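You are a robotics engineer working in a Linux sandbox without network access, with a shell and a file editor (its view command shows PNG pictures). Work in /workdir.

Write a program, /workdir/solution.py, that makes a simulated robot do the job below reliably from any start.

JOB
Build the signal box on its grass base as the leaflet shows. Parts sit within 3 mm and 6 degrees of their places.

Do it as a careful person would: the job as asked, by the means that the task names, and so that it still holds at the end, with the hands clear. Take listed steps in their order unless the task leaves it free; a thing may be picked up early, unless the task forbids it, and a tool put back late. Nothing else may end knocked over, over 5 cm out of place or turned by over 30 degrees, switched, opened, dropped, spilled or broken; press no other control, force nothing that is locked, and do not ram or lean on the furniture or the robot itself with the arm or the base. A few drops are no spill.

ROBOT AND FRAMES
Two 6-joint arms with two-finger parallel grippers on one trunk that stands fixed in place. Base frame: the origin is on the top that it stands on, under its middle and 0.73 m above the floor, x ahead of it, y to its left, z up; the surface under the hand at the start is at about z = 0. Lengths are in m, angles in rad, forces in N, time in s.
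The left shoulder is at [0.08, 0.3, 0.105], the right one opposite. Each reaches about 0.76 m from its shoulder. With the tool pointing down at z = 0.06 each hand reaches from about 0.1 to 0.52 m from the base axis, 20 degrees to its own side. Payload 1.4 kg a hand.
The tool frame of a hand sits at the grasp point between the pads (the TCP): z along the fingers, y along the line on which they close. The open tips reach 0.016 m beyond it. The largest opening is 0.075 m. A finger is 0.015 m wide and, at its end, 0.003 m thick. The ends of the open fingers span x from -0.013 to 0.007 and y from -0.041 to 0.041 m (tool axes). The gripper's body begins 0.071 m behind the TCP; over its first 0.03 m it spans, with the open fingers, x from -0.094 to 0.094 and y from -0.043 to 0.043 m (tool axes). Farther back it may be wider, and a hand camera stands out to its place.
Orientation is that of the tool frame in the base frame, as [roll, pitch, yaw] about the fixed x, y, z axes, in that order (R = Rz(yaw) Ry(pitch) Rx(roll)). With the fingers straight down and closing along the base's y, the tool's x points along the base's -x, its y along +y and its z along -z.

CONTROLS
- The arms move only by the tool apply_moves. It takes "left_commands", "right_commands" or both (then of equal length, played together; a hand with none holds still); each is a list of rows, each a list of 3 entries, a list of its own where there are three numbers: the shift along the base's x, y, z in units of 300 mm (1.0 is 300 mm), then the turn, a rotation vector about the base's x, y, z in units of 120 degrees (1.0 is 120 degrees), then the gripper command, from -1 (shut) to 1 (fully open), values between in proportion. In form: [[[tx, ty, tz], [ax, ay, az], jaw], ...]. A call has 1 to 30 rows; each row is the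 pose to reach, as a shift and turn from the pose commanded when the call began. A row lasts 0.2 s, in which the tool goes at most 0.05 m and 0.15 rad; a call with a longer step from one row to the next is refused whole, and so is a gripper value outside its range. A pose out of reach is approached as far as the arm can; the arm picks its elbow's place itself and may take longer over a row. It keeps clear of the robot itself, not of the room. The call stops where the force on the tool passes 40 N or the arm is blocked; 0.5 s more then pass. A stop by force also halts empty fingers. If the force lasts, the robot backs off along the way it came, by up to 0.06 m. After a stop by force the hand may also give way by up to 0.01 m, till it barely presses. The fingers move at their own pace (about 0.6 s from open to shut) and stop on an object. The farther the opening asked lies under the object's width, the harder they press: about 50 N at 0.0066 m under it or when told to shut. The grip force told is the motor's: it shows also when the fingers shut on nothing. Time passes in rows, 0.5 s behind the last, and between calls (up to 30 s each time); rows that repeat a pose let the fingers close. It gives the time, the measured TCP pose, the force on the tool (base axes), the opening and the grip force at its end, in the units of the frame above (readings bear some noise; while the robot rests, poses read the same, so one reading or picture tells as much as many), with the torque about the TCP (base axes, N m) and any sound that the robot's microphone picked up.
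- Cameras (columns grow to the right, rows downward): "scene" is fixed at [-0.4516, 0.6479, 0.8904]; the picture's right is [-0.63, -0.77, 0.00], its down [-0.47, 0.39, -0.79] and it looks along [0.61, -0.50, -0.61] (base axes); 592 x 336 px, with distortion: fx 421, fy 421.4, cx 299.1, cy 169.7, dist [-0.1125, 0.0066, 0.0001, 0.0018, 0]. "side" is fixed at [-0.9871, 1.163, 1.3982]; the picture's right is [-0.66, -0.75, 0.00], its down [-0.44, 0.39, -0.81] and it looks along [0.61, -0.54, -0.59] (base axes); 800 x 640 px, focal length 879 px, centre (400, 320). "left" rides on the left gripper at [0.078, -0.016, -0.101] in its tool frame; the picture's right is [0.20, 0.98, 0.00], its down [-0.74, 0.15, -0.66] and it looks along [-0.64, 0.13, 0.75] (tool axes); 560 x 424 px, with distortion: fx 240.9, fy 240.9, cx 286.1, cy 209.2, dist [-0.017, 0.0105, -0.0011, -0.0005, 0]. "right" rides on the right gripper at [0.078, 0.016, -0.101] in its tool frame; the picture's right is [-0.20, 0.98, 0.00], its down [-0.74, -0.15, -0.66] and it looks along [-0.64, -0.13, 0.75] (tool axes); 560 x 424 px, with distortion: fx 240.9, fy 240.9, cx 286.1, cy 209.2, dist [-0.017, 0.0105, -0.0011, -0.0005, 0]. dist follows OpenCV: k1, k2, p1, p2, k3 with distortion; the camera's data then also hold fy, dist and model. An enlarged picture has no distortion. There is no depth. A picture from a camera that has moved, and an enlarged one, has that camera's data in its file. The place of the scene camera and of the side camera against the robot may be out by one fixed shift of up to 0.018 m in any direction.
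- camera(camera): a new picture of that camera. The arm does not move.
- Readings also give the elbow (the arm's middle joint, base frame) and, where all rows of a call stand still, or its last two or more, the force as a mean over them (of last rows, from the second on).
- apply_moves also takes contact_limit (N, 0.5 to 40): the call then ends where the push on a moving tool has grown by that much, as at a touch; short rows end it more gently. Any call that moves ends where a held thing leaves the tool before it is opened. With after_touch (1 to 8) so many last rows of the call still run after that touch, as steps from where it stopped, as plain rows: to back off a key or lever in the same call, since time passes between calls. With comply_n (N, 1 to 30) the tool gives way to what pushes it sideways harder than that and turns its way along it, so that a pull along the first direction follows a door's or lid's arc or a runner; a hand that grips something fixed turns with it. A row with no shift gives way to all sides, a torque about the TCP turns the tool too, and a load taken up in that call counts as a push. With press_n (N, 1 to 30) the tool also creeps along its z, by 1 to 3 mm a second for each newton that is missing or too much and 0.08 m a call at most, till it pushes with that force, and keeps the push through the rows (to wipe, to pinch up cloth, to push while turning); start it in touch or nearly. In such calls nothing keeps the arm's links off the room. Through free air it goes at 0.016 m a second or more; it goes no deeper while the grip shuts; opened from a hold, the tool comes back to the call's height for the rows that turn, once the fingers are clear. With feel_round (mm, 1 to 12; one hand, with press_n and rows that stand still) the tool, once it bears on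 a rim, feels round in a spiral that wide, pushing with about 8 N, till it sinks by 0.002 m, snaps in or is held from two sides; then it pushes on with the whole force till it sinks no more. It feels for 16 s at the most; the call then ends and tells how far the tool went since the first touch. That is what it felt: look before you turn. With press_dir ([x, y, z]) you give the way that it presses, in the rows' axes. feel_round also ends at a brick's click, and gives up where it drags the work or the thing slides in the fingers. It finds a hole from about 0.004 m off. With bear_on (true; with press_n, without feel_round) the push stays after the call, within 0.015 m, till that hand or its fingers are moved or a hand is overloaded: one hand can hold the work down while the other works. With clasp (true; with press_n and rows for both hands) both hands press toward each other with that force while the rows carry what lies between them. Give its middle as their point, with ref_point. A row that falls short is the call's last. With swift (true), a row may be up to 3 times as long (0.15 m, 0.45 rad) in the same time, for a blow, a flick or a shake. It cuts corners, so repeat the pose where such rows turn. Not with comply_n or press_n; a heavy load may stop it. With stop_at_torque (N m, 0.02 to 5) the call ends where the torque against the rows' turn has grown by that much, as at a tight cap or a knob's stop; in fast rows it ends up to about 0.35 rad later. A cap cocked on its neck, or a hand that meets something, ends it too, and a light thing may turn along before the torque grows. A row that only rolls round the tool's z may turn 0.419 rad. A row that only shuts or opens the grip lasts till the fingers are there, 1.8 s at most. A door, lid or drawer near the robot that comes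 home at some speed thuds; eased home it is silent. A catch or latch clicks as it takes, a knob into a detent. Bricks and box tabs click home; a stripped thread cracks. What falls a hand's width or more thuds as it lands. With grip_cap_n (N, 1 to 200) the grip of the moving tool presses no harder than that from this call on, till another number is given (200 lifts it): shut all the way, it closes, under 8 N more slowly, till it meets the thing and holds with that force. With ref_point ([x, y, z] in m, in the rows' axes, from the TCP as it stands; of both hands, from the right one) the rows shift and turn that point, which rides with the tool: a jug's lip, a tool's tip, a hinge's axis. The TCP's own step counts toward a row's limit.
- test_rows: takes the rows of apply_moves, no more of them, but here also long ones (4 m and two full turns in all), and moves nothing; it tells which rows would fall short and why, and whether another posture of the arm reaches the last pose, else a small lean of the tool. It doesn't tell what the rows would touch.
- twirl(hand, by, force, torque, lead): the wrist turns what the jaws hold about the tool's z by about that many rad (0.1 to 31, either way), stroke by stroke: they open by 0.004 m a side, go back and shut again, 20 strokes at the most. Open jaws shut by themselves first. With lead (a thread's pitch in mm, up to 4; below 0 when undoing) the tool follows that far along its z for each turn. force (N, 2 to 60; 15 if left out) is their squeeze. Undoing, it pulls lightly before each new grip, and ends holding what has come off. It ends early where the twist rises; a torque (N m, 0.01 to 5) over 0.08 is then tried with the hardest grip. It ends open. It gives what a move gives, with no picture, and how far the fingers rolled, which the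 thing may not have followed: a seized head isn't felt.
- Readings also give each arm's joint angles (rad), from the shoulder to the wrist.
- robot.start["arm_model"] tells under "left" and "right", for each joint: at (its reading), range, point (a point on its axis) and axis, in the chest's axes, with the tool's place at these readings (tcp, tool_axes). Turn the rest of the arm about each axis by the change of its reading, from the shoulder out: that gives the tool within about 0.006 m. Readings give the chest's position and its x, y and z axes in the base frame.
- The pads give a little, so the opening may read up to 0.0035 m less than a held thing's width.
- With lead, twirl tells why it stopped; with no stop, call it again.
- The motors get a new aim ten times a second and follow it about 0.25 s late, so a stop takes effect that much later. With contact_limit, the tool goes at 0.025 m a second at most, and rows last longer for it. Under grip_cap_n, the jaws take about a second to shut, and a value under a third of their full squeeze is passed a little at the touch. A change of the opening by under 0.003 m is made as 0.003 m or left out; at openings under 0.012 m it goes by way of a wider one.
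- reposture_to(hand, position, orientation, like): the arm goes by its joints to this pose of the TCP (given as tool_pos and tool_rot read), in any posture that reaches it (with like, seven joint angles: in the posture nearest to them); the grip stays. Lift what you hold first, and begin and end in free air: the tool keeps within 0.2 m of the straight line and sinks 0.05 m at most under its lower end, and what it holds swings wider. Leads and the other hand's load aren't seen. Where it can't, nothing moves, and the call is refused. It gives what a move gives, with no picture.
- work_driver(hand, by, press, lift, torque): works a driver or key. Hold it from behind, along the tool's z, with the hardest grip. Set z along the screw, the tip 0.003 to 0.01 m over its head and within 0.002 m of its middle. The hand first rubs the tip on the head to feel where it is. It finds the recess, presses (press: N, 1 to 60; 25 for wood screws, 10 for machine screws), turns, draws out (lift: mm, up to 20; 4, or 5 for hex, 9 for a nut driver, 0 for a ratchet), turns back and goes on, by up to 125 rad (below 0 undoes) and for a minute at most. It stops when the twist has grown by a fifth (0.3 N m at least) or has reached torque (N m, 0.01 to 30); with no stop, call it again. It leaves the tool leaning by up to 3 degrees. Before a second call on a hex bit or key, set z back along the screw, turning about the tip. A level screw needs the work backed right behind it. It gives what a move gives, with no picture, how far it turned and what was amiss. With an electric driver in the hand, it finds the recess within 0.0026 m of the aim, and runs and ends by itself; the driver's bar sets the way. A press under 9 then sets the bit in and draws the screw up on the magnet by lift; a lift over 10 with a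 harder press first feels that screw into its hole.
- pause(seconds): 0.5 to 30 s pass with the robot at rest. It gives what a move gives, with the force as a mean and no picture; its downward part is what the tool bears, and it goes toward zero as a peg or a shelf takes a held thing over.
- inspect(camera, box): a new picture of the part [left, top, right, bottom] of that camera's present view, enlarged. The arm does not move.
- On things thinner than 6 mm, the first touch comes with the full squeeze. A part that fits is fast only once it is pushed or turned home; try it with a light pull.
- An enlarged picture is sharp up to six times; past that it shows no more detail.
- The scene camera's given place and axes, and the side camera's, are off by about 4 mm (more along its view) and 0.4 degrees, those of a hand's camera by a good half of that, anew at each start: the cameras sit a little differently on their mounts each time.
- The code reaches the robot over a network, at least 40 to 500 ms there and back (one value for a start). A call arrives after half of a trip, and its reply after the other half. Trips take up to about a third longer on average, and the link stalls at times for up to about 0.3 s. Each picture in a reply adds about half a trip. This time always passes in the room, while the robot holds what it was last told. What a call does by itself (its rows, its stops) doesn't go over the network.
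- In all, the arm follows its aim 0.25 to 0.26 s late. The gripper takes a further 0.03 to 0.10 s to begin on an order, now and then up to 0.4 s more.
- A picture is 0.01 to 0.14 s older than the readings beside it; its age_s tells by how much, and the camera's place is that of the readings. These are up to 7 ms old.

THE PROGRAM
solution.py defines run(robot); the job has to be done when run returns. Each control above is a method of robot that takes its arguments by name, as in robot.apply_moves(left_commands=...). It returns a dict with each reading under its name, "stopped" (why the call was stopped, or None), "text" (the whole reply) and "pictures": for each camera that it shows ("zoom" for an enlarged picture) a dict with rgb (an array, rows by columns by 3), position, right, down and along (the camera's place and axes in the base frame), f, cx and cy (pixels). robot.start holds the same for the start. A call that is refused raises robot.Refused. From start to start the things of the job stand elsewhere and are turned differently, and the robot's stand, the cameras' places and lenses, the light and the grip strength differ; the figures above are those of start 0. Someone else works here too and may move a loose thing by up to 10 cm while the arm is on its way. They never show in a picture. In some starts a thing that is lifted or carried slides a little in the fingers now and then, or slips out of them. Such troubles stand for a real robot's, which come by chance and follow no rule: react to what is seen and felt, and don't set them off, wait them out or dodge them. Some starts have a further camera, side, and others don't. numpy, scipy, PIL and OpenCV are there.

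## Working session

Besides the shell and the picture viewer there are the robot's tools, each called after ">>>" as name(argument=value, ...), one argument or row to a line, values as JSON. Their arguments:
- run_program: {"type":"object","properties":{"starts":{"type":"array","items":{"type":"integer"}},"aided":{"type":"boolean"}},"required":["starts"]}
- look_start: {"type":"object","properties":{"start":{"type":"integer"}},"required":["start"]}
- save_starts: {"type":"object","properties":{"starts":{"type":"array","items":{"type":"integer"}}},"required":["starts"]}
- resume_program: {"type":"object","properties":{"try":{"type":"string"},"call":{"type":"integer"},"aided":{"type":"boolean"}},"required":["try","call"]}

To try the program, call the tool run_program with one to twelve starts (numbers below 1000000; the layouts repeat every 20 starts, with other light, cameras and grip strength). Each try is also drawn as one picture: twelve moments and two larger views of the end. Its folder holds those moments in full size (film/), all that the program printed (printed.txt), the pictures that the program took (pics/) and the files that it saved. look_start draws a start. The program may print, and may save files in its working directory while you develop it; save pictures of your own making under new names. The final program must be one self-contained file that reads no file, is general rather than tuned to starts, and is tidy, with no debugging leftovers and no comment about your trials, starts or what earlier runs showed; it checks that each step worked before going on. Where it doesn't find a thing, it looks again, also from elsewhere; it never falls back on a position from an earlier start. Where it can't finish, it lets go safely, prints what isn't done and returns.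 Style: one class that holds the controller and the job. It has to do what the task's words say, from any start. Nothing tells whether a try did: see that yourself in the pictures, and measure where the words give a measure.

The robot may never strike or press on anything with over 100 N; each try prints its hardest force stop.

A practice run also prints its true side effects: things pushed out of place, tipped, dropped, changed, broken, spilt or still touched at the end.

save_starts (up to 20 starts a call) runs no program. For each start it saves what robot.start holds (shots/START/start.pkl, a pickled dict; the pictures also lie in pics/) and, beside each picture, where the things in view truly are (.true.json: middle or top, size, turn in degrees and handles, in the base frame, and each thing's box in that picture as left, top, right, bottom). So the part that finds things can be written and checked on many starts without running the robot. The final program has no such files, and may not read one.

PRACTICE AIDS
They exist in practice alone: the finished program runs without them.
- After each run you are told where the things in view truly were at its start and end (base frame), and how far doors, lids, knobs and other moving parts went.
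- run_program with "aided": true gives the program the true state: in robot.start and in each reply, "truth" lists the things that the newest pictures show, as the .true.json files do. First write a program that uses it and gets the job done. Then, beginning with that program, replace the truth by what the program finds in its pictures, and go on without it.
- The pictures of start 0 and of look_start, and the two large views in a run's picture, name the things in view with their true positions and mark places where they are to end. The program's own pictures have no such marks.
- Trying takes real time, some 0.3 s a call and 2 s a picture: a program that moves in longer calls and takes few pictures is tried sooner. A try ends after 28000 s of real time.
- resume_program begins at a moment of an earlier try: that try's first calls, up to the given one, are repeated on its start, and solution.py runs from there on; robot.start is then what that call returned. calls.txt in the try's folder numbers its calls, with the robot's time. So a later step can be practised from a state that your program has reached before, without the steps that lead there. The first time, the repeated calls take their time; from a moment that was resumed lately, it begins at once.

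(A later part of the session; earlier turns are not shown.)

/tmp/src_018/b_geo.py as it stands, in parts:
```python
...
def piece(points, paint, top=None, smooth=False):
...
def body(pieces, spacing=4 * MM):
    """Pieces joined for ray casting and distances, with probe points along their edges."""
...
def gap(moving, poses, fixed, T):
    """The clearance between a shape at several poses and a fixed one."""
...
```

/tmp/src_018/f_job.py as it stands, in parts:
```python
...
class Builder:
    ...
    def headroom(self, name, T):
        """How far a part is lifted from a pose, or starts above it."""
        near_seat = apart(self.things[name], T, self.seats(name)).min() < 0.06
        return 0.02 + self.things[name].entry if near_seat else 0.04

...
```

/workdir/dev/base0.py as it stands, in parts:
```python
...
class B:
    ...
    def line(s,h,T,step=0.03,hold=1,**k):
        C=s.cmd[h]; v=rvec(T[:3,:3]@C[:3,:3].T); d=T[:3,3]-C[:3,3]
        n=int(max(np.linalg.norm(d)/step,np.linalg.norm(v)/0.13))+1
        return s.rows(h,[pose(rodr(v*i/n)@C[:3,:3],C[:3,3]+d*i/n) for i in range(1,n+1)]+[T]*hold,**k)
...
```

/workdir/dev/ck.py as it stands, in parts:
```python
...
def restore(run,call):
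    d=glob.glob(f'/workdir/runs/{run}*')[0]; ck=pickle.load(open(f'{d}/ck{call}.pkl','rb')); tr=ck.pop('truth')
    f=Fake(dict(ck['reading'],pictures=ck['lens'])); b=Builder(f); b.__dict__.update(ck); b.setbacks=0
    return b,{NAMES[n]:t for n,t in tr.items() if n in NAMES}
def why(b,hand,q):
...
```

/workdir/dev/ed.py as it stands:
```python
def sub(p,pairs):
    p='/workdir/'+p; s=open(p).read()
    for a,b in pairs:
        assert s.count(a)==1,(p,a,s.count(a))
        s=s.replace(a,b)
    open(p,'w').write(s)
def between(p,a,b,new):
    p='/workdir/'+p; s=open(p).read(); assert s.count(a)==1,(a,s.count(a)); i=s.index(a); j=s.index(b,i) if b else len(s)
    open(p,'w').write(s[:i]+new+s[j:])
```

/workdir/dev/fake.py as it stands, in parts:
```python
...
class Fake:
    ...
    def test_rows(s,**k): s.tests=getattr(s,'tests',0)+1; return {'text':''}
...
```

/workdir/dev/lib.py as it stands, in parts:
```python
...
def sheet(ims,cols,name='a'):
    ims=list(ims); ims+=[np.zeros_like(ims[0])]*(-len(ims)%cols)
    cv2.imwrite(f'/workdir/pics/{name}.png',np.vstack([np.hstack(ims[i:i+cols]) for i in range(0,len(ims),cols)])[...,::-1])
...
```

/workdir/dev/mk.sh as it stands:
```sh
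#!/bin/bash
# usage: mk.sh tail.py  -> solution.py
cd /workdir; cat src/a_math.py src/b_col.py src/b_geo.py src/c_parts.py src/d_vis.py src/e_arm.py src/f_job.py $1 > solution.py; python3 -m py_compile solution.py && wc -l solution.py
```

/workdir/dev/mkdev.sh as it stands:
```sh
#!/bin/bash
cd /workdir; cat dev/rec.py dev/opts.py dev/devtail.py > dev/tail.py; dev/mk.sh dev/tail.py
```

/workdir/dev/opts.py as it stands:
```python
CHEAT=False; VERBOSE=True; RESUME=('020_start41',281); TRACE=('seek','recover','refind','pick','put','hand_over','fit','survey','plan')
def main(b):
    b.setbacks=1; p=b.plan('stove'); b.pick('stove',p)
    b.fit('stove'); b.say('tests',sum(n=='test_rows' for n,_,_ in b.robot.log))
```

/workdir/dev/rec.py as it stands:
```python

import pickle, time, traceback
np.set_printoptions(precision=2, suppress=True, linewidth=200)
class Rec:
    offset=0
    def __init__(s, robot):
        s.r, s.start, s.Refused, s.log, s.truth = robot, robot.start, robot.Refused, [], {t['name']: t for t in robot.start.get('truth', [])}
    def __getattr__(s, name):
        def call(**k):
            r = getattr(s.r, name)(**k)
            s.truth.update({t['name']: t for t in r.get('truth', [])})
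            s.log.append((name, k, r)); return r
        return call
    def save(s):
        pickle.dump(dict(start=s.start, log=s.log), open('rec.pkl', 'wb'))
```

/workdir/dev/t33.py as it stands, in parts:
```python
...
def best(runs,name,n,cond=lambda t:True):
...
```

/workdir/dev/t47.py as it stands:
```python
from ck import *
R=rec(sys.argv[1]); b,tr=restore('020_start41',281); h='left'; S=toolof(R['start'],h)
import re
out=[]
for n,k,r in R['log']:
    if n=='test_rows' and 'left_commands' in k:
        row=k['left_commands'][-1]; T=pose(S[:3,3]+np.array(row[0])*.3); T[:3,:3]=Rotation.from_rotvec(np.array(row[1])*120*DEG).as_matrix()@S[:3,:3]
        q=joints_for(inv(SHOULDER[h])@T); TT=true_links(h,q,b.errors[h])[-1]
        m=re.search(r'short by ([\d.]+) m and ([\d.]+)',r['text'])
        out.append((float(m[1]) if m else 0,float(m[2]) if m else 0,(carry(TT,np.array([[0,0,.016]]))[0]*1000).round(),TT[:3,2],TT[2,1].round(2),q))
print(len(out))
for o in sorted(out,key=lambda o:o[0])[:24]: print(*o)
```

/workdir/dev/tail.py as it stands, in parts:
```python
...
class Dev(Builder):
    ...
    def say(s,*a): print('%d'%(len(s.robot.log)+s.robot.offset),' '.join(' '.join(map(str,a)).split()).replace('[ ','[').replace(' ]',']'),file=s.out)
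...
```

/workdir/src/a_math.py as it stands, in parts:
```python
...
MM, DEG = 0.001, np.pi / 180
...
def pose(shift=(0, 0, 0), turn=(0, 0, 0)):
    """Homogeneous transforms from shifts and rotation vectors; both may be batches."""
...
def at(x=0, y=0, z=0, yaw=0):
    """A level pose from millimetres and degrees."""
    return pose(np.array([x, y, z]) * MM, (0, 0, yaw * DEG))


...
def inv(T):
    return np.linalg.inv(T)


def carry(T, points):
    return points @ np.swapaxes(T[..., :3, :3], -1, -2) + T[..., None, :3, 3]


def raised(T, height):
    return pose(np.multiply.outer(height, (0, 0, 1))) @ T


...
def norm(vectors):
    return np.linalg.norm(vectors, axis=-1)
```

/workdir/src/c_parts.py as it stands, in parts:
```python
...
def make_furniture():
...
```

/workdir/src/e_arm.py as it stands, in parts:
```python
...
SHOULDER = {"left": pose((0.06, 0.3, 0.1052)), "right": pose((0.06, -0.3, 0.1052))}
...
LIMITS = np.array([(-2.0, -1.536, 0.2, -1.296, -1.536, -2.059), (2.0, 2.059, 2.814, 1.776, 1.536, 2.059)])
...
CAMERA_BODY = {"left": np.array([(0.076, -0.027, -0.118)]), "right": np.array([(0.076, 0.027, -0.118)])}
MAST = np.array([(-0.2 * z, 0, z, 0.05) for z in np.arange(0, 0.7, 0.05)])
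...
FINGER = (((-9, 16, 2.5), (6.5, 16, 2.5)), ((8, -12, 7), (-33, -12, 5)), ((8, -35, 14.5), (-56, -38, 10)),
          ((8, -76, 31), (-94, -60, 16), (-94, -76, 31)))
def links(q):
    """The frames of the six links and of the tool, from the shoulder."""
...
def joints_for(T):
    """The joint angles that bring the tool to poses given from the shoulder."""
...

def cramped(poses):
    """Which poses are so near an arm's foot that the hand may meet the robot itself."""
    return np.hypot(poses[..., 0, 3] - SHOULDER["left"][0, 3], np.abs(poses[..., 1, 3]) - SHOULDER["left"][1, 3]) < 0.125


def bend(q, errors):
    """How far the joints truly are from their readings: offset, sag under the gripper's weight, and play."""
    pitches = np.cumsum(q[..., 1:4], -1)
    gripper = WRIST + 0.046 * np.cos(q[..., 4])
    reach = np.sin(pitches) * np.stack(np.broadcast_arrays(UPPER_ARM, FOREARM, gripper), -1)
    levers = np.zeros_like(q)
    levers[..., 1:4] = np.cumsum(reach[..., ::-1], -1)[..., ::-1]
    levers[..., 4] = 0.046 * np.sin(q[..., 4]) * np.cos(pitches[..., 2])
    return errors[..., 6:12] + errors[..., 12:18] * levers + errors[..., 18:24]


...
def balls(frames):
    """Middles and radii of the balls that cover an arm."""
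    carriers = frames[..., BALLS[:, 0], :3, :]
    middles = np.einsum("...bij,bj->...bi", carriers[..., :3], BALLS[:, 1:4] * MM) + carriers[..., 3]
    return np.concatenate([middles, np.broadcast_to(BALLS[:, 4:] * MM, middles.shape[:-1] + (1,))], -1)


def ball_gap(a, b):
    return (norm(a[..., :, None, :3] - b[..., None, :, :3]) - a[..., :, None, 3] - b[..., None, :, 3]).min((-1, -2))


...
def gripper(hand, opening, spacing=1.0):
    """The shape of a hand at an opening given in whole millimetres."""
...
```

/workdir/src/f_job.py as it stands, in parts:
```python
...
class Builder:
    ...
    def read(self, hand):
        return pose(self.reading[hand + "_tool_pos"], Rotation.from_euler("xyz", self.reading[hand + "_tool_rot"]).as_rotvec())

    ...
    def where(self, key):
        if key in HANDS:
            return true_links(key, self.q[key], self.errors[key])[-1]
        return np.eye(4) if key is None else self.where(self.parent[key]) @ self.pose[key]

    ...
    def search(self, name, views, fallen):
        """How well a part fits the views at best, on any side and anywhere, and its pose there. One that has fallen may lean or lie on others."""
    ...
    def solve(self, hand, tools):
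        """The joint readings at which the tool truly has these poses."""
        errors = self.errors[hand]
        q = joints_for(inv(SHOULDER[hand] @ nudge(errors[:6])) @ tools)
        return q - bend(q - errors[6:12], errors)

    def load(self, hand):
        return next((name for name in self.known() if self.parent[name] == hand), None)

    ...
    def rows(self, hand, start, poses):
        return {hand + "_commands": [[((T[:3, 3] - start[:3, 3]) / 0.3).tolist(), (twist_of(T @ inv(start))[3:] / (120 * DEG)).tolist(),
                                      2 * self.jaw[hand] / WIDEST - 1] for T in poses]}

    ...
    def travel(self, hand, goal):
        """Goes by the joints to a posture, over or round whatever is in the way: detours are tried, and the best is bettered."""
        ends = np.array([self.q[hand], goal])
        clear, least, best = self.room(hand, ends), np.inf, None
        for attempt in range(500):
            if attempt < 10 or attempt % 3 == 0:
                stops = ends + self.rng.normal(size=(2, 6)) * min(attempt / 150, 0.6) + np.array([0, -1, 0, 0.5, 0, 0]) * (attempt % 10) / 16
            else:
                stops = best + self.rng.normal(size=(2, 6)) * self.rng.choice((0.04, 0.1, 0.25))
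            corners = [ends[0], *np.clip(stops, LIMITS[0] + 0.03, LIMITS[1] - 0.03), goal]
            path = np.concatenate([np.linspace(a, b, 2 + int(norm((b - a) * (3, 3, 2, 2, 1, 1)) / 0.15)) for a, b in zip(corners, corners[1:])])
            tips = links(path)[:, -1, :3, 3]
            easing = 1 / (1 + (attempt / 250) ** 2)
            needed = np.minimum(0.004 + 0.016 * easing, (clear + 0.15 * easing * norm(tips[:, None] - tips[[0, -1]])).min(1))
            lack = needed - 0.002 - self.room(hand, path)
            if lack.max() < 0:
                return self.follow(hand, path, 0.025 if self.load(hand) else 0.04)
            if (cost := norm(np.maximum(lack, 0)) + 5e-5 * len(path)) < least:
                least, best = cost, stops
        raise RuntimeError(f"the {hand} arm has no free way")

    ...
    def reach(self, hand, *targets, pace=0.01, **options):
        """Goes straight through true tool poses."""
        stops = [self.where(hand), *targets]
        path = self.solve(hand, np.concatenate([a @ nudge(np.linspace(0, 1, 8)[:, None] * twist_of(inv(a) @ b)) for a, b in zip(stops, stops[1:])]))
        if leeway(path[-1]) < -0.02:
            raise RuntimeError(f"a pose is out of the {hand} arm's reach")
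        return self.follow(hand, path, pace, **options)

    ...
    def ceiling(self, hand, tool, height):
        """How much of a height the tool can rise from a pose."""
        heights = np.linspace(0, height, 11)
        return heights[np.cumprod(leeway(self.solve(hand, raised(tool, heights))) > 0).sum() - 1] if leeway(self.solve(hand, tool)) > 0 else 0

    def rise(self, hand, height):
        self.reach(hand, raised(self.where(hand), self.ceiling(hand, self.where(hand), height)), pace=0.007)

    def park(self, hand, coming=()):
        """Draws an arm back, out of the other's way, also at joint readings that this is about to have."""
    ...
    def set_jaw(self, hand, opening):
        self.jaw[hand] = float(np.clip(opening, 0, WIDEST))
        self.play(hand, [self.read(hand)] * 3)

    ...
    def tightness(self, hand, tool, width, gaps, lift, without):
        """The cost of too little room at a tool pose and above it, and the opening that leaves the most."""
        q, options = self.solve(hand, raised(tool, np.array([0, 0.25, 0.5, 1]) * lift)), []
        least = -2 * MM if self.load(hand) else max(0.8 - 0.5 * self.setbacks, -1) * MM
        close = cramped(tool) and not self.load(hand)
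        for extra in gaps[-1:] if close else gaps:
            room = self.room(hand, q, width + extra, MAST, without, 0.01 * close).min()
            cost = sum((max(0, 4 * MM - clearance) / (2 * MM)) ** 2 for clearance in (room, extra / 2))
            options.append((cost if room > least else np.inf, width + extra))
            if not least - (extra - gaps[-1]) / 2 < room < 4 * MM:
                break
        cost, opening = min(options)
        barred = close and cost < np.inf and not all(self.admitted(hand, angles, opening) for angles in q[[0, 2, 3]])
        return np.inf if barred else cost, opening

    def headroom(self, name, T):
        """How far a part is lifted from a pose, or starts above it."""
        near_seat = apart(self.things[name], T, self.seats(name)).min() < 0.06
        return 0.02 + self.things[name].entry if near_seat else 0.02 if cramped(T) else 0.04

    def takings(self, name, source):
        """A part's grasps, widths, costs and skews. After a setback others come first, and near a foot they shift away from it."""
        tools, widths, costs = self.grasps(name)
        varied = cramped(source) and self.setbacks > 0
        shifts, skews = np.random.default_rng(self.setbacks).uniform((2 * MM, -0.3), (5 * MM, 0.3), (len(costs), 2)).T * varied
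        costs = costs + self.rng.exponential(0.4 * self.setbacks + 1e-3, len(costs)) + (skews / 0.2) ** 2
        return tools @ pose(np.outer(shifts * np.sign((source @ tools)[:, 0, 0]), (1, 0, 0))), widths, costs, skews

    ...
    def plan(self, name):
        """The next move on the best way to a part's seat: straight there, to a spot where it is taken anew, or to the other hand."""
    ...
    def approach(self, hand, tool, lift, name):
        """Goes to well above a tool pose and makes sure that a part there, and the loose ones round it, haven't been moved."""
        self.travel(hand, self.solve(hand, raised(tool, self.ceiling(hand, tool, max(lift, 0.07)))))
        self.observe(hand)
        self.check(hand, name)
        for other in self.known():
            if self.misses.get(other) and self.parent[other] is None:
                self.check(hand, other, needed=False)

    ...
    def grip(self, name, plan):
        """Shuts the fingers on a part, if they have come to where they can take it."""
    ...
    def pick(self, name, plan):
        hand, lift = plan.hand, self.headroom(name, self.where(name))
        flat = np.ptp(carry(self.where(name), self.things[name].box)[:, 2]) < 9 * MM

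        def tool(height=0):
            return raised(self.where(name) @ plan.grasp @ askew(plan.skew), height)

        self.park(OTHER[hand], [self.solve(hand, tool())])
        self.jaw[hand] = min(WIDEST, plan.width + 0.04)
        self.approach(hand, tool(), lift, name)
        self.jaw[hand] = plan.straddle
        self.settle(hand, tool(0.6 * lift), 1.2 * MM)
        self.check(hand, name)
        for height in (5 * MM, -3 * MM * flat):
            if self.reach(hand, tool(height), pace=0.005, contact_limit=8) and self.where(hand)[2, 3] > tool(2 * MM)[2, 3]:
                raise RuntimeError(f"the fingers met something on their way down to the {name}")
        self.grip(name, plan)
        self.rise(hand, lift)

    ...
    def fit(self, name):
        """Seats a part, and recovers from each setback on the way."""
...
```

```bash
cd /workdir/dev && python3 - <<'E'
from ed import *
between('src/e_arm.py','def cramped(poses):','def bend(','''def cramped(poses):
    """Which poses are so near an arm's foot that the hand may meet the robot itself."""
    return (poses[..., 0, 3] < 0.155) & (np.abs(np.abs(poses[..., 1, 3]) - 0.3) < 0.14)


def off_foot(T):
    return at(x=40 * cramped(T)) @ T


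''')
sub('src/f_job.py',[
('''else 0.02 if cramped(T) else 0.04''','''else 0.04'''),
('''        for extra in gaps[-1:] if close else gaps:
            room = self.room(hand, q, width + extra, MAST, without, 0.01 * close).min()
''','''        daring = 0.01 * (close and self.setbacks > 0)
        for extra in gaps[-1:] if daring else gaps:
            room = self.room(hand, q, width + extra, MAST, without, daring).min()
'''),
('''        self.reach(hand, raised(self.where(hand), self.ceiling(hand, self.where(hand), height)), pace=0.007)
''','''        tool = self.where(hand)
        height = self.ceiling(hand, tool, height)
        self.reach(hand, raised(tool, np.clip(0.06 - tool[2, 3], 0, height)), off_foot(raised(tool, height)), pace=0.007)
'''),
('''        self.travel(hand, self.solve(hand, raised(tool, self.ceiling(hand, tool, max(lift, 0.07)))))
''','''        self.travel(hand, self.solve(hand, raised(off_foot(tool), self.ceiling(hand, off_foot(tool), max(lift, 0.07)))))
'''),
('''        self.jaw[hand] = plan.straddle
''','''        self.set_jaw(hand, plan.straddle)
'''),
])
E
./mkdev.sh
```

```text
1854 solution.py
```

>>> resume_program(
  try="runs/020_start41",
  call=281,
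  aided=true,
)

```text
start 41: the program ran to its end; ended at 768 s after 126 calls; force stops 0; side effects: none; picture: runs/029_start41/film.png
truly, at the start (base frame, m): signal box base middle [0.282, 0.075, 0.035], turned -5.0 degrees; brick staircase middle [0.354, -0.253, 0.047], turned -90.0 degrees; window wall middle [0.339, 0.437, 0.035], turned -90.0 degrees; long plain wall middle [0.392, 0.437, 0.035], turned -90.0 degrees; door wall middle [0.364, 0.343, 0.035], turned 0.0 degrees; short plain wall middle [0.364, 0.293, 0.035], turned 0.0 degrees; cabin floor middle [0.212, 0.427, 0.025], turned -87.0 degrees; lever frame middle [0.262, 0.307, 0.023], turned -96.0 degrees; iron stove middle [0.105, 0.356, 0.017], turned 1.0 degrees; glazed cabin middle [0.346, -0.106, 0.03], turned 141.0 degrees; slate roof middle [0.202, -0.089, 0.028], turned 90.0 degrees; brick chimney middle [0.45, -0.269, 0.019], turned 180.0 degrees; water butt middle [0.138, -0.195, 0.021], turned 64.0 degrees; signal box roof board middle [0.284, -0.165, 0.013], turned -90.0 degrees; signal box wall board middle [0.284, 0.385, 0.013], turned -90.0 degrees; green plug middle [0.214, 0.854, 0.007], turned -90.0 degrees
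truly, at the end (base frame, m): signal box base middle [0.282, 0.075, 0.035], turned -5.0 degrees; brick staircase middle [0.36, 0.059, 0.055], turned -5.0 degrees; window wall middle [0.279, 0.044, 0.043], turned 174.0 degrees; long plain wall middle [0.285, 0.106, 0.043], turned 175.0 degrees; door wall middle [0.227, 0.081, 0.043], turned -96.0 degrees; short plain wall middle [0.337, 0.069, 0.043], turned -96.0 degrees; cabin floor middle [0.282, 0.075, 0.082], turned -5.0 degrees; lever frame middle [0.262, 0.307, 0.023], turned -96.0 degrees; iron stove middle [0.105, 0.356, 0.017], turned 1.0 degrees; glazed cabin middle [0.346, -0.106, 0.03], turned 141.0 degrees; slate roof middle [0.202, -0.089, 0.028], turned 90.0 degrees; brick chimney middle [0.45, -0.269, 0.019], turned 180.0 degrees; water butt middle [0.198, 0.061, 0.029], turned -90.0 degrees; signal box roof board middle [0.284, -0.165, 0.013], turned -90.0 degrees; signal box leaflet middle [0.565, 0.139, 0.133], turned -92.0 degrees; signal box wall board middle [0.284, 0.385, 0.013], turned -90.0 degrees
    try: return f(s,*a,**k)
  File "solution.py", line 1810, in plan
    t=time.process_time(); p=super().plan(name); G=s.where(name)@p.grasp
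  File "solution.py", line 1447, in plan
    raise RuntimeError(f"no way to take the {name} to its place")
RuntimeError: no way to take the stove to its place

cpu 17 BAD 5 [(353.3, 0, 0, 'stove'), (258.1, 89, 0, 'levers')] ['no way to take the stove to its place']
```

```bash
cd /workdir; cut -c1-170 $(ls -d runs/* | tail -1)/log.txt | head -70
```

```text
281 > plan stove
406 !! no way to take the stove to its place
407 END BAD 5 [(353.3, 0, 0, 'stove'), (258.1, 89, 0, 'levers')]
```

```bash
cd /workdir/dev && python3 t47.py 029_start41 2>&1 | head -12;  python3 t47.py 028_start41 2>&1 | head -12
```

```text
122
0 0 [106. 355.   9.] [-0.31 -0.2  -0.93] -0.26 [ 0.52 -0.15  2.28  1.41 -0.04  0.72]
0 0 [105. 355.  25.] [-0.31 -0.17 -0.94] -0.24 [ 0.5  -0.21  2.24  1.49 -0.02  0.69]
0 0 [105. 355.  45.] [-0.31 -0.17 -0.94] -0.24 [ 0.49 -0.25  2.18  1.59 -0.02  0.69]
0.003 0.0 [106. 355.  29.] [-0.31 -0.2  -0.93] -0.26 [ 0.52 -0.2   2.22  1.51 -0.04  0.72]
0.004 0.017 [104. 355.  32.] [-0.42 -0.13 -0.9 ] -0.21 [ 0.42 -0.12  2.2   1.53  0.03  0.59]
0.004 0.0 [105. 355.  65.] [-0.31 -0.17 -0.94] -0.24 [ 0.49 -0.28  2.12  1.68 -0.03  0.69]
0.005 0.035 [103. 352.  29.] [-0.12 -0.61 -0.78] 0.1 [ 1.25  0.16  2.1   1.55 -0.09 -0.29]
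0.005 0.017 [102. 358.  26.] [-0.38 -0.4  -0.83] 0.23 [ 0.95  0.11  2.1   1.53  0.06 -0.35]
0.005 0.035 [102. 351.  29.] [-0.27 -0.49 -0.83] 0.24 [ 1.1   0.08  2.12  1.54  0.01 -0.44]
0.006 0.017 [103. 359.  25.] [-0.37 -0.22 -0.9 ] 0.2 [ 0.8  -0.05  2.16  1.48  0.1  -0.26]
0.006 0.035 [104. 358.  25.] [-0.13 -0.6  -0.79] -0.02 [ 1.21  0.19  2.08  1.53 -0.11 -0.12]
129
0 0 [106. 355.   9.] [-0.31 -0.2  -0.93] -0.26 [ 0.52 -0.15  2.28  1.41 -0.04  0.72]
0 0 [106. 355.  19.] [-0.31 -0.2  -0.93] -0.26 [ 0.52 -0.18  2.25  1.46 -0.04  0.72]
0 0 [105. 355.  25.] [-0.31 -0.17 -0.94] -0.24 [ 0.5  -0.21  2.24  1.49 -0.02  0.69]
0 0 [105. 355.  35.] [-0.31 -0.17 -0.94] -0.24 [ 0.49 -0.23  2.21  1.54 -0.02  0.69]
0 0 [105. 355.  45.] [-0.31 -0.17 -0.94] -0.24 [ 0.49 -0.25  2.18  1.59 -0.02  0.69]
0 0 [106. 355.   8.] [-0.31 -0.2  -0.93] -0.26 [ 0.52 -0.15  2.28  1.41 -0.03  0.71]
0 0 [106. 355.  35.] [-0.31 -0.17 -0.94] -0.24 [ 0.49 -0.23  2.21  1.54 -0.03  0.69]
0.003 0.0 [106. 355.  29.] [-0.31 -0.2  -0.93] -0.26 [ 0.52 -0.2   2.22  1.51 -0.04  0.72]
0.003 0.0 [105. 355.  31.] [-0.42 -0.12 -0.9 ] -0.21 [ 0.41 -0.11  2.2   1.52  0.03  0.58]
0.003 0.017 [104. 357.  25.] [-0.3  -0.65 -0.7 ] -0.05 [ 1.06  0.35  2.01  1.58 -0.08 -0.03]
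0.004 0.017 [104. 355.  32.] [-0.42 -0.13 -0.9 ] -0.21 [ 0.42 -0.12  2.2   1.53  0.03  0.59]
```

```bash
cd /workdir/dev && python3 - <<'E'
from ed import *
sub('src/f_job.py',[
('''if near_seat else 0.04''','''if near_seat else 0.022 if cramped(T) else 0.04'''),
('''np.clip(0.06 - tool[2, 3], 0, height)), off_foot''','''np.clip(0.055 - tool[2, 3], 0, min(height, 0.02))), off_foot'''),
('''        self.grip(name, plan)
        self.rise(hand, lift)''','''        self.grip(name, plan)
        self.rise(hand, max(lift, 0.04))'''),
])
E
./mkdev.sh
```

```text
1854 solution.py
```

>>> resume_program(
  try="runs/020_start41",
  call=281,
  aided=true,
)

```text
start 41: the program ran to its end; ended at 782 s after 147 calls; force stops 0; side effects: none; picture: runs/030_start41/film.png
truly, at the start (base frame, m): signal box base middle [0.282, 0.075, 0.035], turned -5.0 degrees; brick staircase middle [0.354, -0.253, 0.047], turned -90.0 degrees; window wall middle [0.339, 0.437, 0.035], turned -90.0 degrees; long plain wall middle [0.392, 0.437, 0.035], turned -90.0 degrees; door wall middle [0.364, 0.343, 0.035], turned 0.0 degrees; short plain wall middle [0.364, 0.293, 0.035], turned 0.0 degrees; cabin floor middle [0.212, 0.427, 0.025], turned -87.0 degrees; lever frame middle [0.262, 0.307, 0.023], turned -96.0 degrees; iron stove middle [0.105, 0.356, 0.017], turned 1.0 degrees; glazed cabin middle [0.346, -0.106, 0.03], turned 141.0 degrees; slate roof middle [0.202, -0.089, 0.028], turned 90.0 degrees; brick chimney middle [0.45, -0.269, 0.019], turned 180.0 degrees; water butt middle [0.138, -0.195, 0.021], turned 64.0 degrees; signal box roof board middle [0.284, -0.165, 0.013], turned -90.0 degrees; signal box wall board middle [0.284, 0.385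, 0.013], turned -90.0 degrees; green plug middle [0.214, 0.854, 0.007], turned -90.0 degrees
truly, at the end (base frame, m): signal box base middle [0.282, 0.075, 0.035], turned -5.0 degrees; brick staircase middle [0.36, 0.059, 0.055], turned -5.0 degrees; window wall middle [0.279, 0.044, 0.043], turned 174.0 degrees; long plain wall middle [0.285, 0.106, 0.043], turned 175.0 degrees; door wall middle [0.227, 0.081, 0.043], turned -96.0 degrees; short plain wall middle [0.337, 0.069, 0.043], turned -96.0 degrees; cabin floor middle [0.282, 0.075, 0.082], turned -5.0 degrees; lever frame middle [0.262, 0.307, 0.023], turned -96.0 degrees; iron stove middle [0.105, 0.356, 0.017], turned 1.0 degrees; glazed cabin middle [0.346, -0.106, 0.03], turned 141.0 degrees; slate roof middle [0.202, -0.089, 0.028], turned 90.0 degrees; brick chimney middle [0.45, -0.269, 0.019], turned 180.0 degrees; water butt middle [0.198, 0.061, 0.029], turned -90.0 degrees; signal box roof board middle [0.284, -0.165, 0.013], turned -90.0 degrees; signal box leaflet middle [0.565, 0.139, 0.133], turned -92.0 degrees; signal box wall board middle [0.284, 0.385, 0.013], turned -90.0 degrees
    try: return f(s,*a,**k)
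  File "solution.py", line 1810, in plan
    t=time.process_time(); p=super().plan(name); G=s.where(name)@p.grasp
  File "solution.py", line 1447, in plan
    raise RuntimeError(f"no way to take the {name} to its place")
RuntimeError: no way to take the stove to its place

cpu 19 BAD 5 [(353.3, 0, 0, 'stove'), (258.1, 89, 0, 'levers')] ['no way to take the stove to its place']
```

```bash
cd /workdir; cut -c1-170 $(ls -d runs/* | tail -1)/log.txt | head -70
```

```text
281 > plan stove
427 !! no way to take the stove to its place
428 END BAD 5 [(353.3, 0, 0, 'stove'), (258.1, 89, 0, 'levers')]
```

```bash
cd /workdir/dev && cat > opts.py <<'E'
CHEAT=False; VERBOSE=True; RESUME=('020_start41',281); TRACE=()
import re
def main(b):
    h='left'; b.park('right'); rng=np.random.default_rng(1); out=[]
    b.travel(h,np.array([0.5,0.6,1.4,1.3,0,0]))
    for jaw,count in ((.011,500),(.045,200)):
        b.set_jaw(h,jaw); G=gripper(h,round(jaw*1000)); n=0
        while n<count:
            a=rng.uniform(-1.3,1.3); u=np.array([np.cos(a),np.sin(a),0]); p=np.array([.06,.3,rng.uniform(.005,.05 if n%2 else .13)])
            R=Rotation.from_euler('ZYZ',rng.uniform((0,120,0),(360,180,360)),degrees=True)
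            T=pose(p+np.outer(np.arange(.2,.03,-.0015),u),R.as_rotvec())@at(z=-16); q=joints_for(inv(SHOULDER[h])@T)
            if carry(T[0],G.probes)[:,2].min()<0: continue
            F=SHOULDER[h]@links(q); sp=balls(F)
            m=np.min([gap(G,T,b.things['feet'].solid,np.eye(4)),norm(carry(T,CAMERA_BODY[h])-sp[:,2:6,:3]).min(1)-.064,ball_gap(sp[:,14:17],sp[:,2:6])+.01],0)
            if not (m<0).any(): continue
            i=max(np.argmax(m<0)-18,0); q=q[i:i+27]
            if len(q)<27 or np.minimum(q-LIMITS[0],LIMITS[1]-q).min()<.02: continue
            way=SHOULDER[h]@links(np.r_[np.linspace(b.q[h],q[0],5)[1:-1],q])[:,-1]
            t=b.robot.test_rows(**b.rows(h,b.read(h),way))['text']; n+=1; out.append((jaw,q,t))
    pickle.dump(out,open('self.pkl','wb')); print(out[0][2][:300],out[1][2][:300])
E
./mkdev.sh
```

```text
1870 solution.py
```

>>> resume_program(
  try="runs/020_start41",
  call=281,
)

```text
start 41: the program ran to its end; ended at 722 s after 3 calls; force stops 1, the hardest at 49 N; side effects: sb board a is still touched; picture: runs/031_start41/film.png
truly, at the start (base frame, m): signal box base middle [0.282, 0.075, 0.035], turned -5.0 degrees; brick staircase middle [0.354, -0.253, 0.047], turned -90.0 degrees; window wall middle [0.339, 0.437, 0.035], turned -90.0 degrees; long plain wall middle [0.392, 0.437, 0.035], turned -90.0 degrees; door wall middle [0.364, 0.343, 0.035], turned 0.0 degrees; short plain wall middle [0.364, 0.293, 0.035], turned 0.0 degrees; cabin floor middle [0.212, 0.427, 0.025], turned -87.0 degrees; lever frame middle [0.262, 0.307, 0.023], turned -96.0 degrees; iron stove middle [0.105, 0.356, 0.017], turned 1.0 degrees; glazed cabin middle [0.346, -0.106, 0.03], turned 141.0 degrees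; slate roof middle [0.202, -0.089, 0.028], turned 90.0 degrees; brick chimney middle [0.45, -0.269, 0.019], turned 180.0 degrees; water butt middle [0.138, -0.195, 0.021], turned 64.0 degrees; signal box roof board middle [0.284, -0.165, 0.013], turned -90.0 degrees; signal box wall board middle [0.284, 0.385, 0.013], turned -90.0 degrees; green plug middle [0.214, 0.854, 0.007], turned -90.0 degrees
truly, at the end (base frame, m): signal box base middle [0.282, 0.075, 0.035], turned -5.0 degrees; brick staircase middle [0.36, 0.059, 0.055], turned -5.0 degrees; window wall middle [0.279, 0.044, 0.043], turned 174.0 degrees; long plain wall middle [0.285, 0.106, 0.043], turned 175.0 degrees; door wall middle [0.227, 0.081, 0.043], turned -96.0 degrees; short plain wall middle [0.337, 0.069, 0.043], turned -96.0 degrees; cabin floor middle [0.282, 0.075, 0.082], turned -5.0 degrees; lever frame middle [0.262, 0.307, 0.023], turned -96.0 degrees; iron stove middle [0.105, 0.356, 0.017], turned 1.0 degrees; glazed cabin middle [0.346, -0.106, 0.03], turned 141.0 degrees; slate roof middle [0.202, -0.089, 0.028], turned 90.0 degrees; brick chimney middle [0.45, -0.269, 0.019], turned 180.0 degrees; water butt middle [0.198, 0.061, 0.029], turned -90.0 degrees; signal box wall board middle [0.284, 0.385, 0.013], turned -90.0 degrees; signal box roof board middle [0.284, -0.165, 0.013], turned -90.0 degrees; signal box leaflet middle [0.565, 0.139, 0.133], turned -92.0 degrees
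    return self.follow(hand, path, 0.025 if self.load(hand) else 0.04)
  File "solution.py", line 1240, in follow
    return self.play(hand, SHOULDER[hand] @ links(np.r_[q, q[-1:], q[-1:]])[:, -1], **options)
  File "solution.py", line 1228, in play
    raise RuntimeError(f"the {hand} arm was stopped: {self.reading['stopped']}")
RuntimeError: the left arm was stopped: stopped in row 22 (left hand): the force on the tool passed its limit at 49 N (the readings are from after the

cpu 0 BAD 5 [(353.3, 0, 0, 'stove'), (258.1, 89, 0, 'levers')] []
```

```bash
cd /workdir/dev && sed -i 's/\[0.5,0.6,1.4,1.3,0,0\]/[0.6,0.1,1.6,1.4,0,0]/' opts.py && python3 -c "
from ck import *
b,tr=restore('020_start41',281); print(why(b,'left',np.array([0.6,0.1,1.6,1.4,0,0])))" && ./mkdev.sh
```

```text
wall board:45 levers:50 feet:66
1870 solution.py
```

>>> resume_program(
  try="runs/020_start41",
  call=281,
)

```text
start 41: the program ran to its end; ended at 967 s after 705 calls; force stops 0; side effects: none; picture: runs/032_start41/film.png
truly, at the start (base frame, m): signal box base middle [0.282, 0.075, 0.035], turned -5.0 degrees; brick staircase middle [0.354, -0.253, 0.047], turned -90.0 degrees; window wall middle [0.339, 0.437, 0.035], turned -90.0 degrees; long plain wall middle [0.392, 0.437, 0.035], turned -90.0 degrees; door wall middle [0.364, 0.343, 0.035], turned 0.0 degrees; short plain wall middle [0.364, 0.293, 0.035], turned 0.0 degrees; cabin floor middle [0.212, 0.427, 0.025], turned -87.0 degrees; lever frame middle [0.262, 0.307, 0.023], turned -96.0 degrees; iron stove middle [0.105, 0.356, 0.017], turned 1.0 degrees; glazed cabin middle [0.346, -0.106, 0.03], turned 141.0 degrees; slate roof middle [0.202, -0.089, 0.028], turned 90.0 degrees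; brick chimney middle [0.45, -0.269, 0.019], turned 180.0 degrees; water butt middle [0.138, -0.195, 0.021], turned 64.0 degrees; signal box roof board middle [0.284, -0.165, 0.013], turned -90.0 degrees; signal box wall board middle [0.284, 0.385, 0.013], turned -90.0 degrees; green plug middle [0.214, 0.854, 0.007], turned -90.0 degrees
truly, at the end (base frame, m): signal box base middle [0.282, 0.075, 0.035], turned -5.0 degrees; brick staircase middle [0.36, 0.059, 0.055], turned -5.0 degrees; window wall middle [0.279, 0.044, 0.043], turned 174.0 degrees; long plain wall middle [0.285, 0.106, 0.043], turned 175.0 degrees; door wall middle [0.227, 0.081, 0.043], turned -96.0 degrees; short plain wall middle [0.337, 0.069, 0.043], turned -96.0 degrees; cabin floor middle [0.282, 0.075, 0.082], turned -5.0 degrees; lever frame middle [0.262, 0.307, 0.023], turned -96.0 degrees; iron stove middle [0.105, 0.356, 0.017], turned 1.0 degrees; glazed cabin middle [0.346, -0.106, 0.03], turned 141.0 degrees; slate roof middle [0.202, -0.089, 0.028], turned 90.0 degrees; brick chimney middle [0.45, -0.269, 0.019], turned 180.0 degrees; water butt middle [0.198, 0.061, 0.029], turned -90.0 degrees; signal box wall board middle [0.284, 0.385, 0.013], turned -90.0 degrees; signal box roof board middle [0.284, -0.165, 0.013], turned -90.0 degrees; yellow plug middle [0.298, 0.848, 0.007], turned -90.0 degrees
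left hand would fall short: row 28, 29, 30 (row 28: the arm would meet the robot's body; short by 0.003 m and 0.0 rad; no clear posture reaches the last pose from here; it does with the tool turned by [-0.262, -0.035, 0.017] rad about the base axes) left hand would fall short: row 28, 29, 30 (row 28: the arm would meet the robot's body; short by 0.003 m and 0.0 rad; no clear posture reaches the last pose from here)
cpu 32 BAD 5 [(353.3, 0, 0, 'stove'), (258.1, 89, 0, 'levers')] []
```

```bash
cd /workdir/dev && cat > t49.py <<'E'
from lib import *
import re
d=pickle.load(open('/workdir/runs/032_start41/self.pkl','rb')); B=[]; kinds={}
for jaw,q,t in d:
    m=re.search(r'short: row (\d+)',t); k='ok' if not m else 'first' if int(m[1])<=4 else 'edge'; kinds[k]=kinds.get(k,0)+1
    if k=='edge': i=int(m[1])-4; B.append((jaw,(q[i]+q[i-1])/2))
jaw=np.array([b[0] for b in B]); q=np.array([b[1] for b in B]); F=SHOULDER['left']@links(q); T=F[:,-1]; sp=balls(F)
feet=make_furniture()['feet']
def fingers(o): return body([piece([(x, s * (o/2 + y), z) for x, z, thickness in a + b for y in (0, thickness)], "robot") for s in (1, -1) for a, b in zip(FINGER, FINGER[1:])],4*MM)
FI={j:fingers(j*1000) for j in (.011,.045)}
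tip=carry(T,np.array([[0,0,.016]]))[:,0]*1000
ff=np.array([gap(FI[j],t[None],feet.solid,np.eye(4))[0] for j,t in zip(jaw,T)])*1000
fg=np.array([gap(gripper('left',round(j*1000)),t[None],feet.solid,np.eye(4))[0] for j,t in zip(jaw,T)])*1000
c=(norm(carry(T,CAMERA_BODY['left'])-sp[:,2:6,:3]).min(1)-.064)*1000; s=(ball_gap(sp[:,14:17],sp[:,2:6])+.01)*1000
if __name__=='__main__':
    print(kinds)
    import matplotlib
E
python3 t49.py 2>&1 | tail -3; python3 - <<'E'
import os; os.chdir('/workdir/dev')
__name__='x'; exec(open('t49.py').read())
im=np.full((700,1400,3),255,np.uint8)
# nearest finger point: smallest x among the finger probes
for j,t,cc,ss in zip(jaw,T,c,s):
    if cc<25 or ss<25: continue
    P=carry(t,FI[j].probes)*1000; P=P[np.abs(P[:,1]-300)<100]
    if not len(P): continue
    p=P[P[:,0].argmin()]; col=(int(np.clip(p[2]*2,0,255)),0,255-int(np.clip(p[2]*2,0,255)))
    cv2.circle(im,(int(350+(p[1]-300)*3),int(650-(p[0]-20)*4)),3,col,-1 if j<.02 else 1)
    cv2.circle(im,(int(750+(p[0]-20)*4),int(650-p[2]*4)),3,(0,int(abs(p[1]-300)*2.5),0),-1 if j<.02 else 1)
for v in range(20,180,20):
    cv2.line(im,(0,650-(v-20)*4),(690,650-(v-20)*4),(200,200,200)); cv2.putText(im,str(v),(0,650-(v-20)*4),0,.4,(0,0,0))
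    cv2.line(im,(750+(v-20)*4,0),(750+(v-20)*4,700),(200,200,200)); cv2.putText(im,str(v),(750+(v-20)*4,690),0,.4,(0,0,0)); cv2.putText(im,str(v-20),(715,650-(v-20)*4),0,.4,(0,0,0))
for v in range(-100,101,25): cv2.putText(im,str(v),(350+v*3,690),0,.4,(0,0,0))
cv2.imwrite('/workdir/pics/a.png',cv2.resize(im,None,fx=.8,fy=.8,interpolation=cv2.INTER_AREA))
E
```

```text
  File "/workdir/dev/t49.py", line 17, in <module>
    import matplotlib
ModuleNotFoundError: No module named 'matplotlib'
```

View /workdir/pics/a.png

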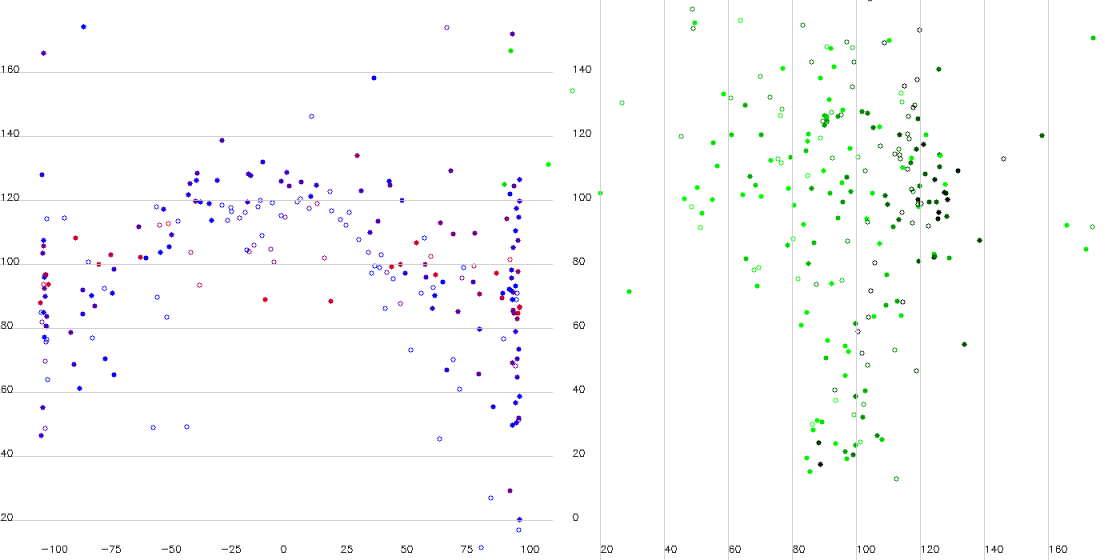

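```bash
cd /workdir/dev && sed -i '/^if __name__/,$d' t49.py && cat > t50.py <<'E'
exec(open('t49.py').read()); print(kinds)
# all admitted poses
Q=[];J=[]
for j,qq,t in d:
    m=re.search(r'short: row (\d+)',t); n=27 if not m else int(m[1])-4
    if n>0: Q.append(qq[n-1]); J.append(j)
FI[.021]=fingers(21)
for qq,_,t in pickle.load(open('/workdir/runs/022_start41/self.pkl','rb')):
    if 'every' in t: Q.append(qq); J.append(.021)
Q=np.array(Q); FF=SHOULDER['left']@links(Q)
W=[carry(f[-1],FI[j].probes) for f,j in zip(FF,J)]
st=np.concatenate([(w-(.06,.3,0)) for w in W])*1000
l1=np.concatenate([carry(inv(f[0]),w) for f,w in zip(FF,W)])*1000+(0,0,105.2)
l2=np.concatenate([carry(inv(f[1]),w) for f,w in zip(FF,W)])*1000
def top(P,lo,hi):
    im=np.full((220,260,3),255,np.uint8); p=P[(P[:,2]>lo)&(P[:,2]<hi)]
    u=(130+p[:,1]).astype(int); v=(160-p[:,0]).astype(int); k=(u>=0)&(u<260)&(v>=0)&(v<220); im[v[k],u[k]]=0
    for g in range(-120,121,20): im[::4,130+g]=(255,150,150)
    for g in range(-40,160,20): im[160-g,::4]=(255,150,150)
    im[160]=im[:,130][0]*0+(255,0,0); im[:,130]=(255,0,0); cv2.putText(im,f'{lo}..{hi}',(2,212),0,.45,(0,0,200)); return im
sheet([top(st,*z) for z in ((0,10),(10,18),(18,30),(30,50),(50,70))]+[top(l1,*z) for z in ((30,50),(50,70),(70,90),(90,120),(120,150))]+[top(l2,*z) for z in ((-40,-10),(-10,20),(20,50),(50,80),(80,140))],5)
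E
python3 t50.py 2>&1 | tail -3
```

```text
{'edge': 554, 'ok': 37, 'first': 109}
```

View /workdir/pics/a.png

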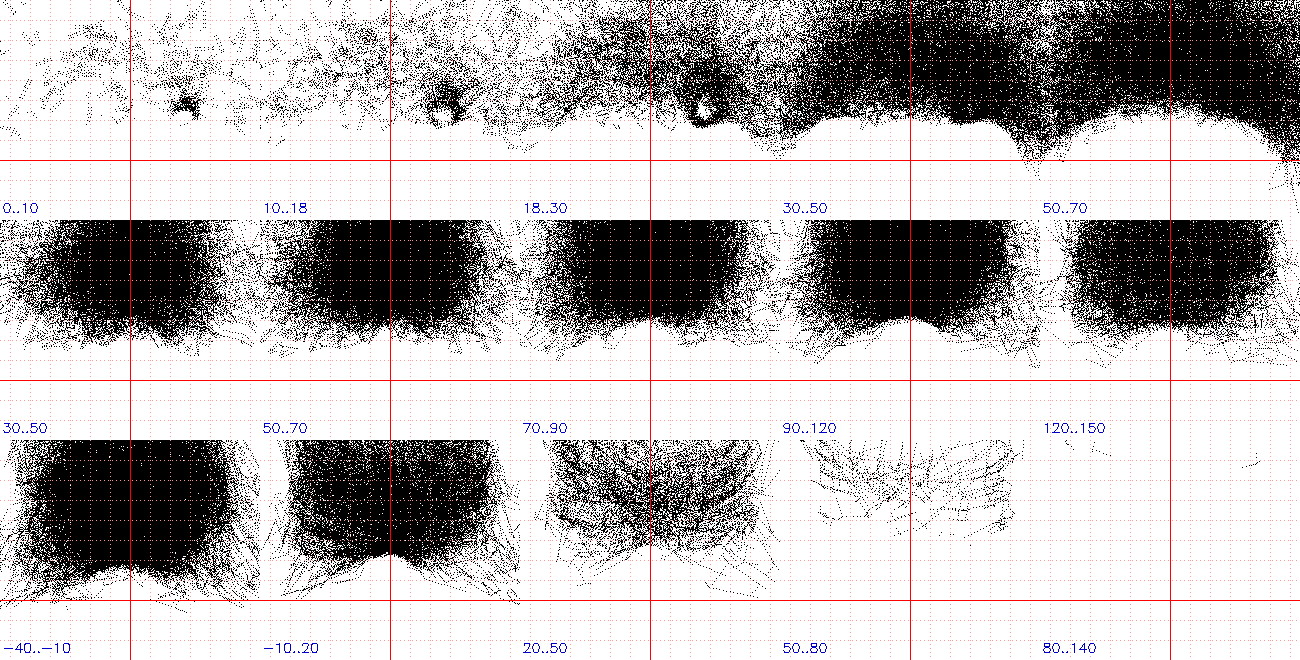

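```bash
cd /workdir/dev && cat > t51.py <<'E'
exec(open('t49.py').read())
from scipy.optimize import least_squares
def seg(P,a,b):
    a,b=np.array(a,float),np.array(b,float); u=b-a; t=np.clip((P-a)@u/(u@u+1e-9),0,1); return norm(P-a-t[...,None]*u)
def prep(q,jaw):
    F=SHOULDER['left']@links(q); T=F[:,-1].copy(); R2=inv(F[:,1])@T; R1=inv(F[:,0])@T; S=inv(pose((.06,.3,0)))@T
    for M in (R1,R2,S): M[:,:3,3]*=1000
    return S,R1,R2,jaw*500
def terms(x,D):
    S,R1,R2,half=D; o=0
    fixed=[(S,(0,-x[0],x[1]),(0,x[0],x[1]),x[2]),(R2,(x[3],-x[4],x[5]),(x[3],x[4],x[5]),x[6]),(R2,(x[7],0,x[8]),(x[7],0,264),x[9])]
    def line(a,b,n=6): return np.linspace(a,b,n)
    out=[]
    fa=line((x[10],x[11],x[12]),(x[13],x[14],x[15])); fb=line((x[10],x[11],x[12]),(x[17],x[18],x[19]))
    def fing(f): return np.concatenate([f[None]*(1,s,1)+np.outer(half*s,(0,1,0))[:,None] for s in (1,-1)],1)
    movers=[(fing(fa),x[16]),(fing(fb),x[20]),(line(x[21:24],x[24:27])[None],x[27]),(line(x[28:31],x[31:34])[None],x[34])]
    for P,r in movers:
        for M,a,b,R in fixed: out.append(seg(carry(M,P),a,b).min(1)-r-R)
    return np.array(out)
x0=np.array([65,35,35, 0,15,0,40, 0,40,40, -1,2,12, 0,15,-65,6, -80,15,-65,8, 76,-40,-115,76,0,-115,24, -90,0,-90,0,0,-90,35.])
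D=prep(q,jaw)
if __name__=='__main__':
    rng=np.random.default_rng(int(sys.argv[1])); best=None; t0=time.time()
    while time.time()-t0<200:
        s0=(x0 if best is None or rng.random()<.3 else best.x)+rng.normal(size=len(x0))*rng.choice((3,8))
        r=least_squares(lambda x:np.r_[terms(x,D).min(0),(x-x0)/60],s0,loss='soft_l1',f_scale=1,max_nfev=40,diff_step=None,x_scale=5)
        if best is None or r.cost<best.cost: best=r
    t=terms(best.x,D); print(best.cost,np.percentile(np.abs(t.min(0)),[50,80,90,97]),np.bincount(t.argmin(0),minlength=12).reshape(4,3).tolist()); print(best.x.round().tolist())
    qq,ok=pickle.load(open('/tmp/selfdata.pkl','rb')); m=terms(best.x,prep(qq,np.full(len(qq),.021))).min(0); print('wrong',((m>0)!=ok).sum(),len(ok))
    pickle.dump(best.x,open(f'/tmp/cap{sys.argv[1]}.pkl','wb'))
E
export OMP_NUM_THREADS=1; (python3 t51.py 0 > o1.txt 2>&1 & python3 t51.py 1 > o2.txt 2>&1; wait); tail -n5 o1.txt o2.txt
```

```text
==> o1.txt <==
815.3254183656916 [1.3  3.2  4.88 8.02] [[36, 111, 13], [70, 25, 2], [6, 22, 134], [9, 90, 36]]
[67.0, 40.0, 48.0, 13.0, 0.0, -2.0, 37.0, 35.0, 1.0, 18.0, -2.0, -4.0, 4.0, -1.0, 20.0, -70.0, 7.0, -65.0, 20.0, -76.0, 7.0, 68.0, -32.0, -118.0, 81.0, -12.0, -118.0, 12.0, -80.0, -7.0, -88.0, -18.0, 5.0, -93.0, 36.0]
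wrong 95 1200

==> o2.txt <==
815.3595762177201 [1.32 3.2  4.9  8.04] [[36, 108, 16], [70, 25, 2], [6, 22, 134], [9, 89, 37]]
[67.0, 40.0, 48.0, 13.0, 0.0, -2.0, 38.0, 35.0, 1.0, 18.0, -2.0, -5.0, 4.0, -1.0, 20.0, -70.0, 7.0, -65.0, 20.0, -76.0, 7.0, 68.0, -32.0, -118.0, 81.0, -12.0, -118.0, 12.0, -80.0, -7.0, -88.0, -18.0, 5.0, -93.0, 36.0]
wrong 95 1200
```

```bash
cd /workdir/dev && python3 - <<'E'
from ed import *
sub('src/f_job.py',[
('''uniform((2 * MM, -0.3), (5 * MM, 0.3), (len(costs), 2)).T * varied''','''uniform((3 * MM, -0.35), (5 * MM, 0.35), (len(costs), 2)).T * varied'''),
('''+ (skews / 0.2) ** 2
''','''+ (skews / 0.3) ** 2 + varied * widths / MM
'''),
('''After a setback others come first, and near a foot they shift away from it."""''','''After a setback others come first; near a foot, narrow ones shifted away from it."""'''),
])
E
cat > opts.py <<'E'
CHEAT=False; VERBOSE=True; RESUME=('020_start41',281); TRACE=('seek','recover','refind','pick','put','hand_over','fit','survey','plan')
def main(b):
    b.fit('stove'); b.say('tests',sum(n=='test_rows' for n,_,_ in b.robot.log))
E
./mkdev.sh
```

```text
1853 solution.py
```

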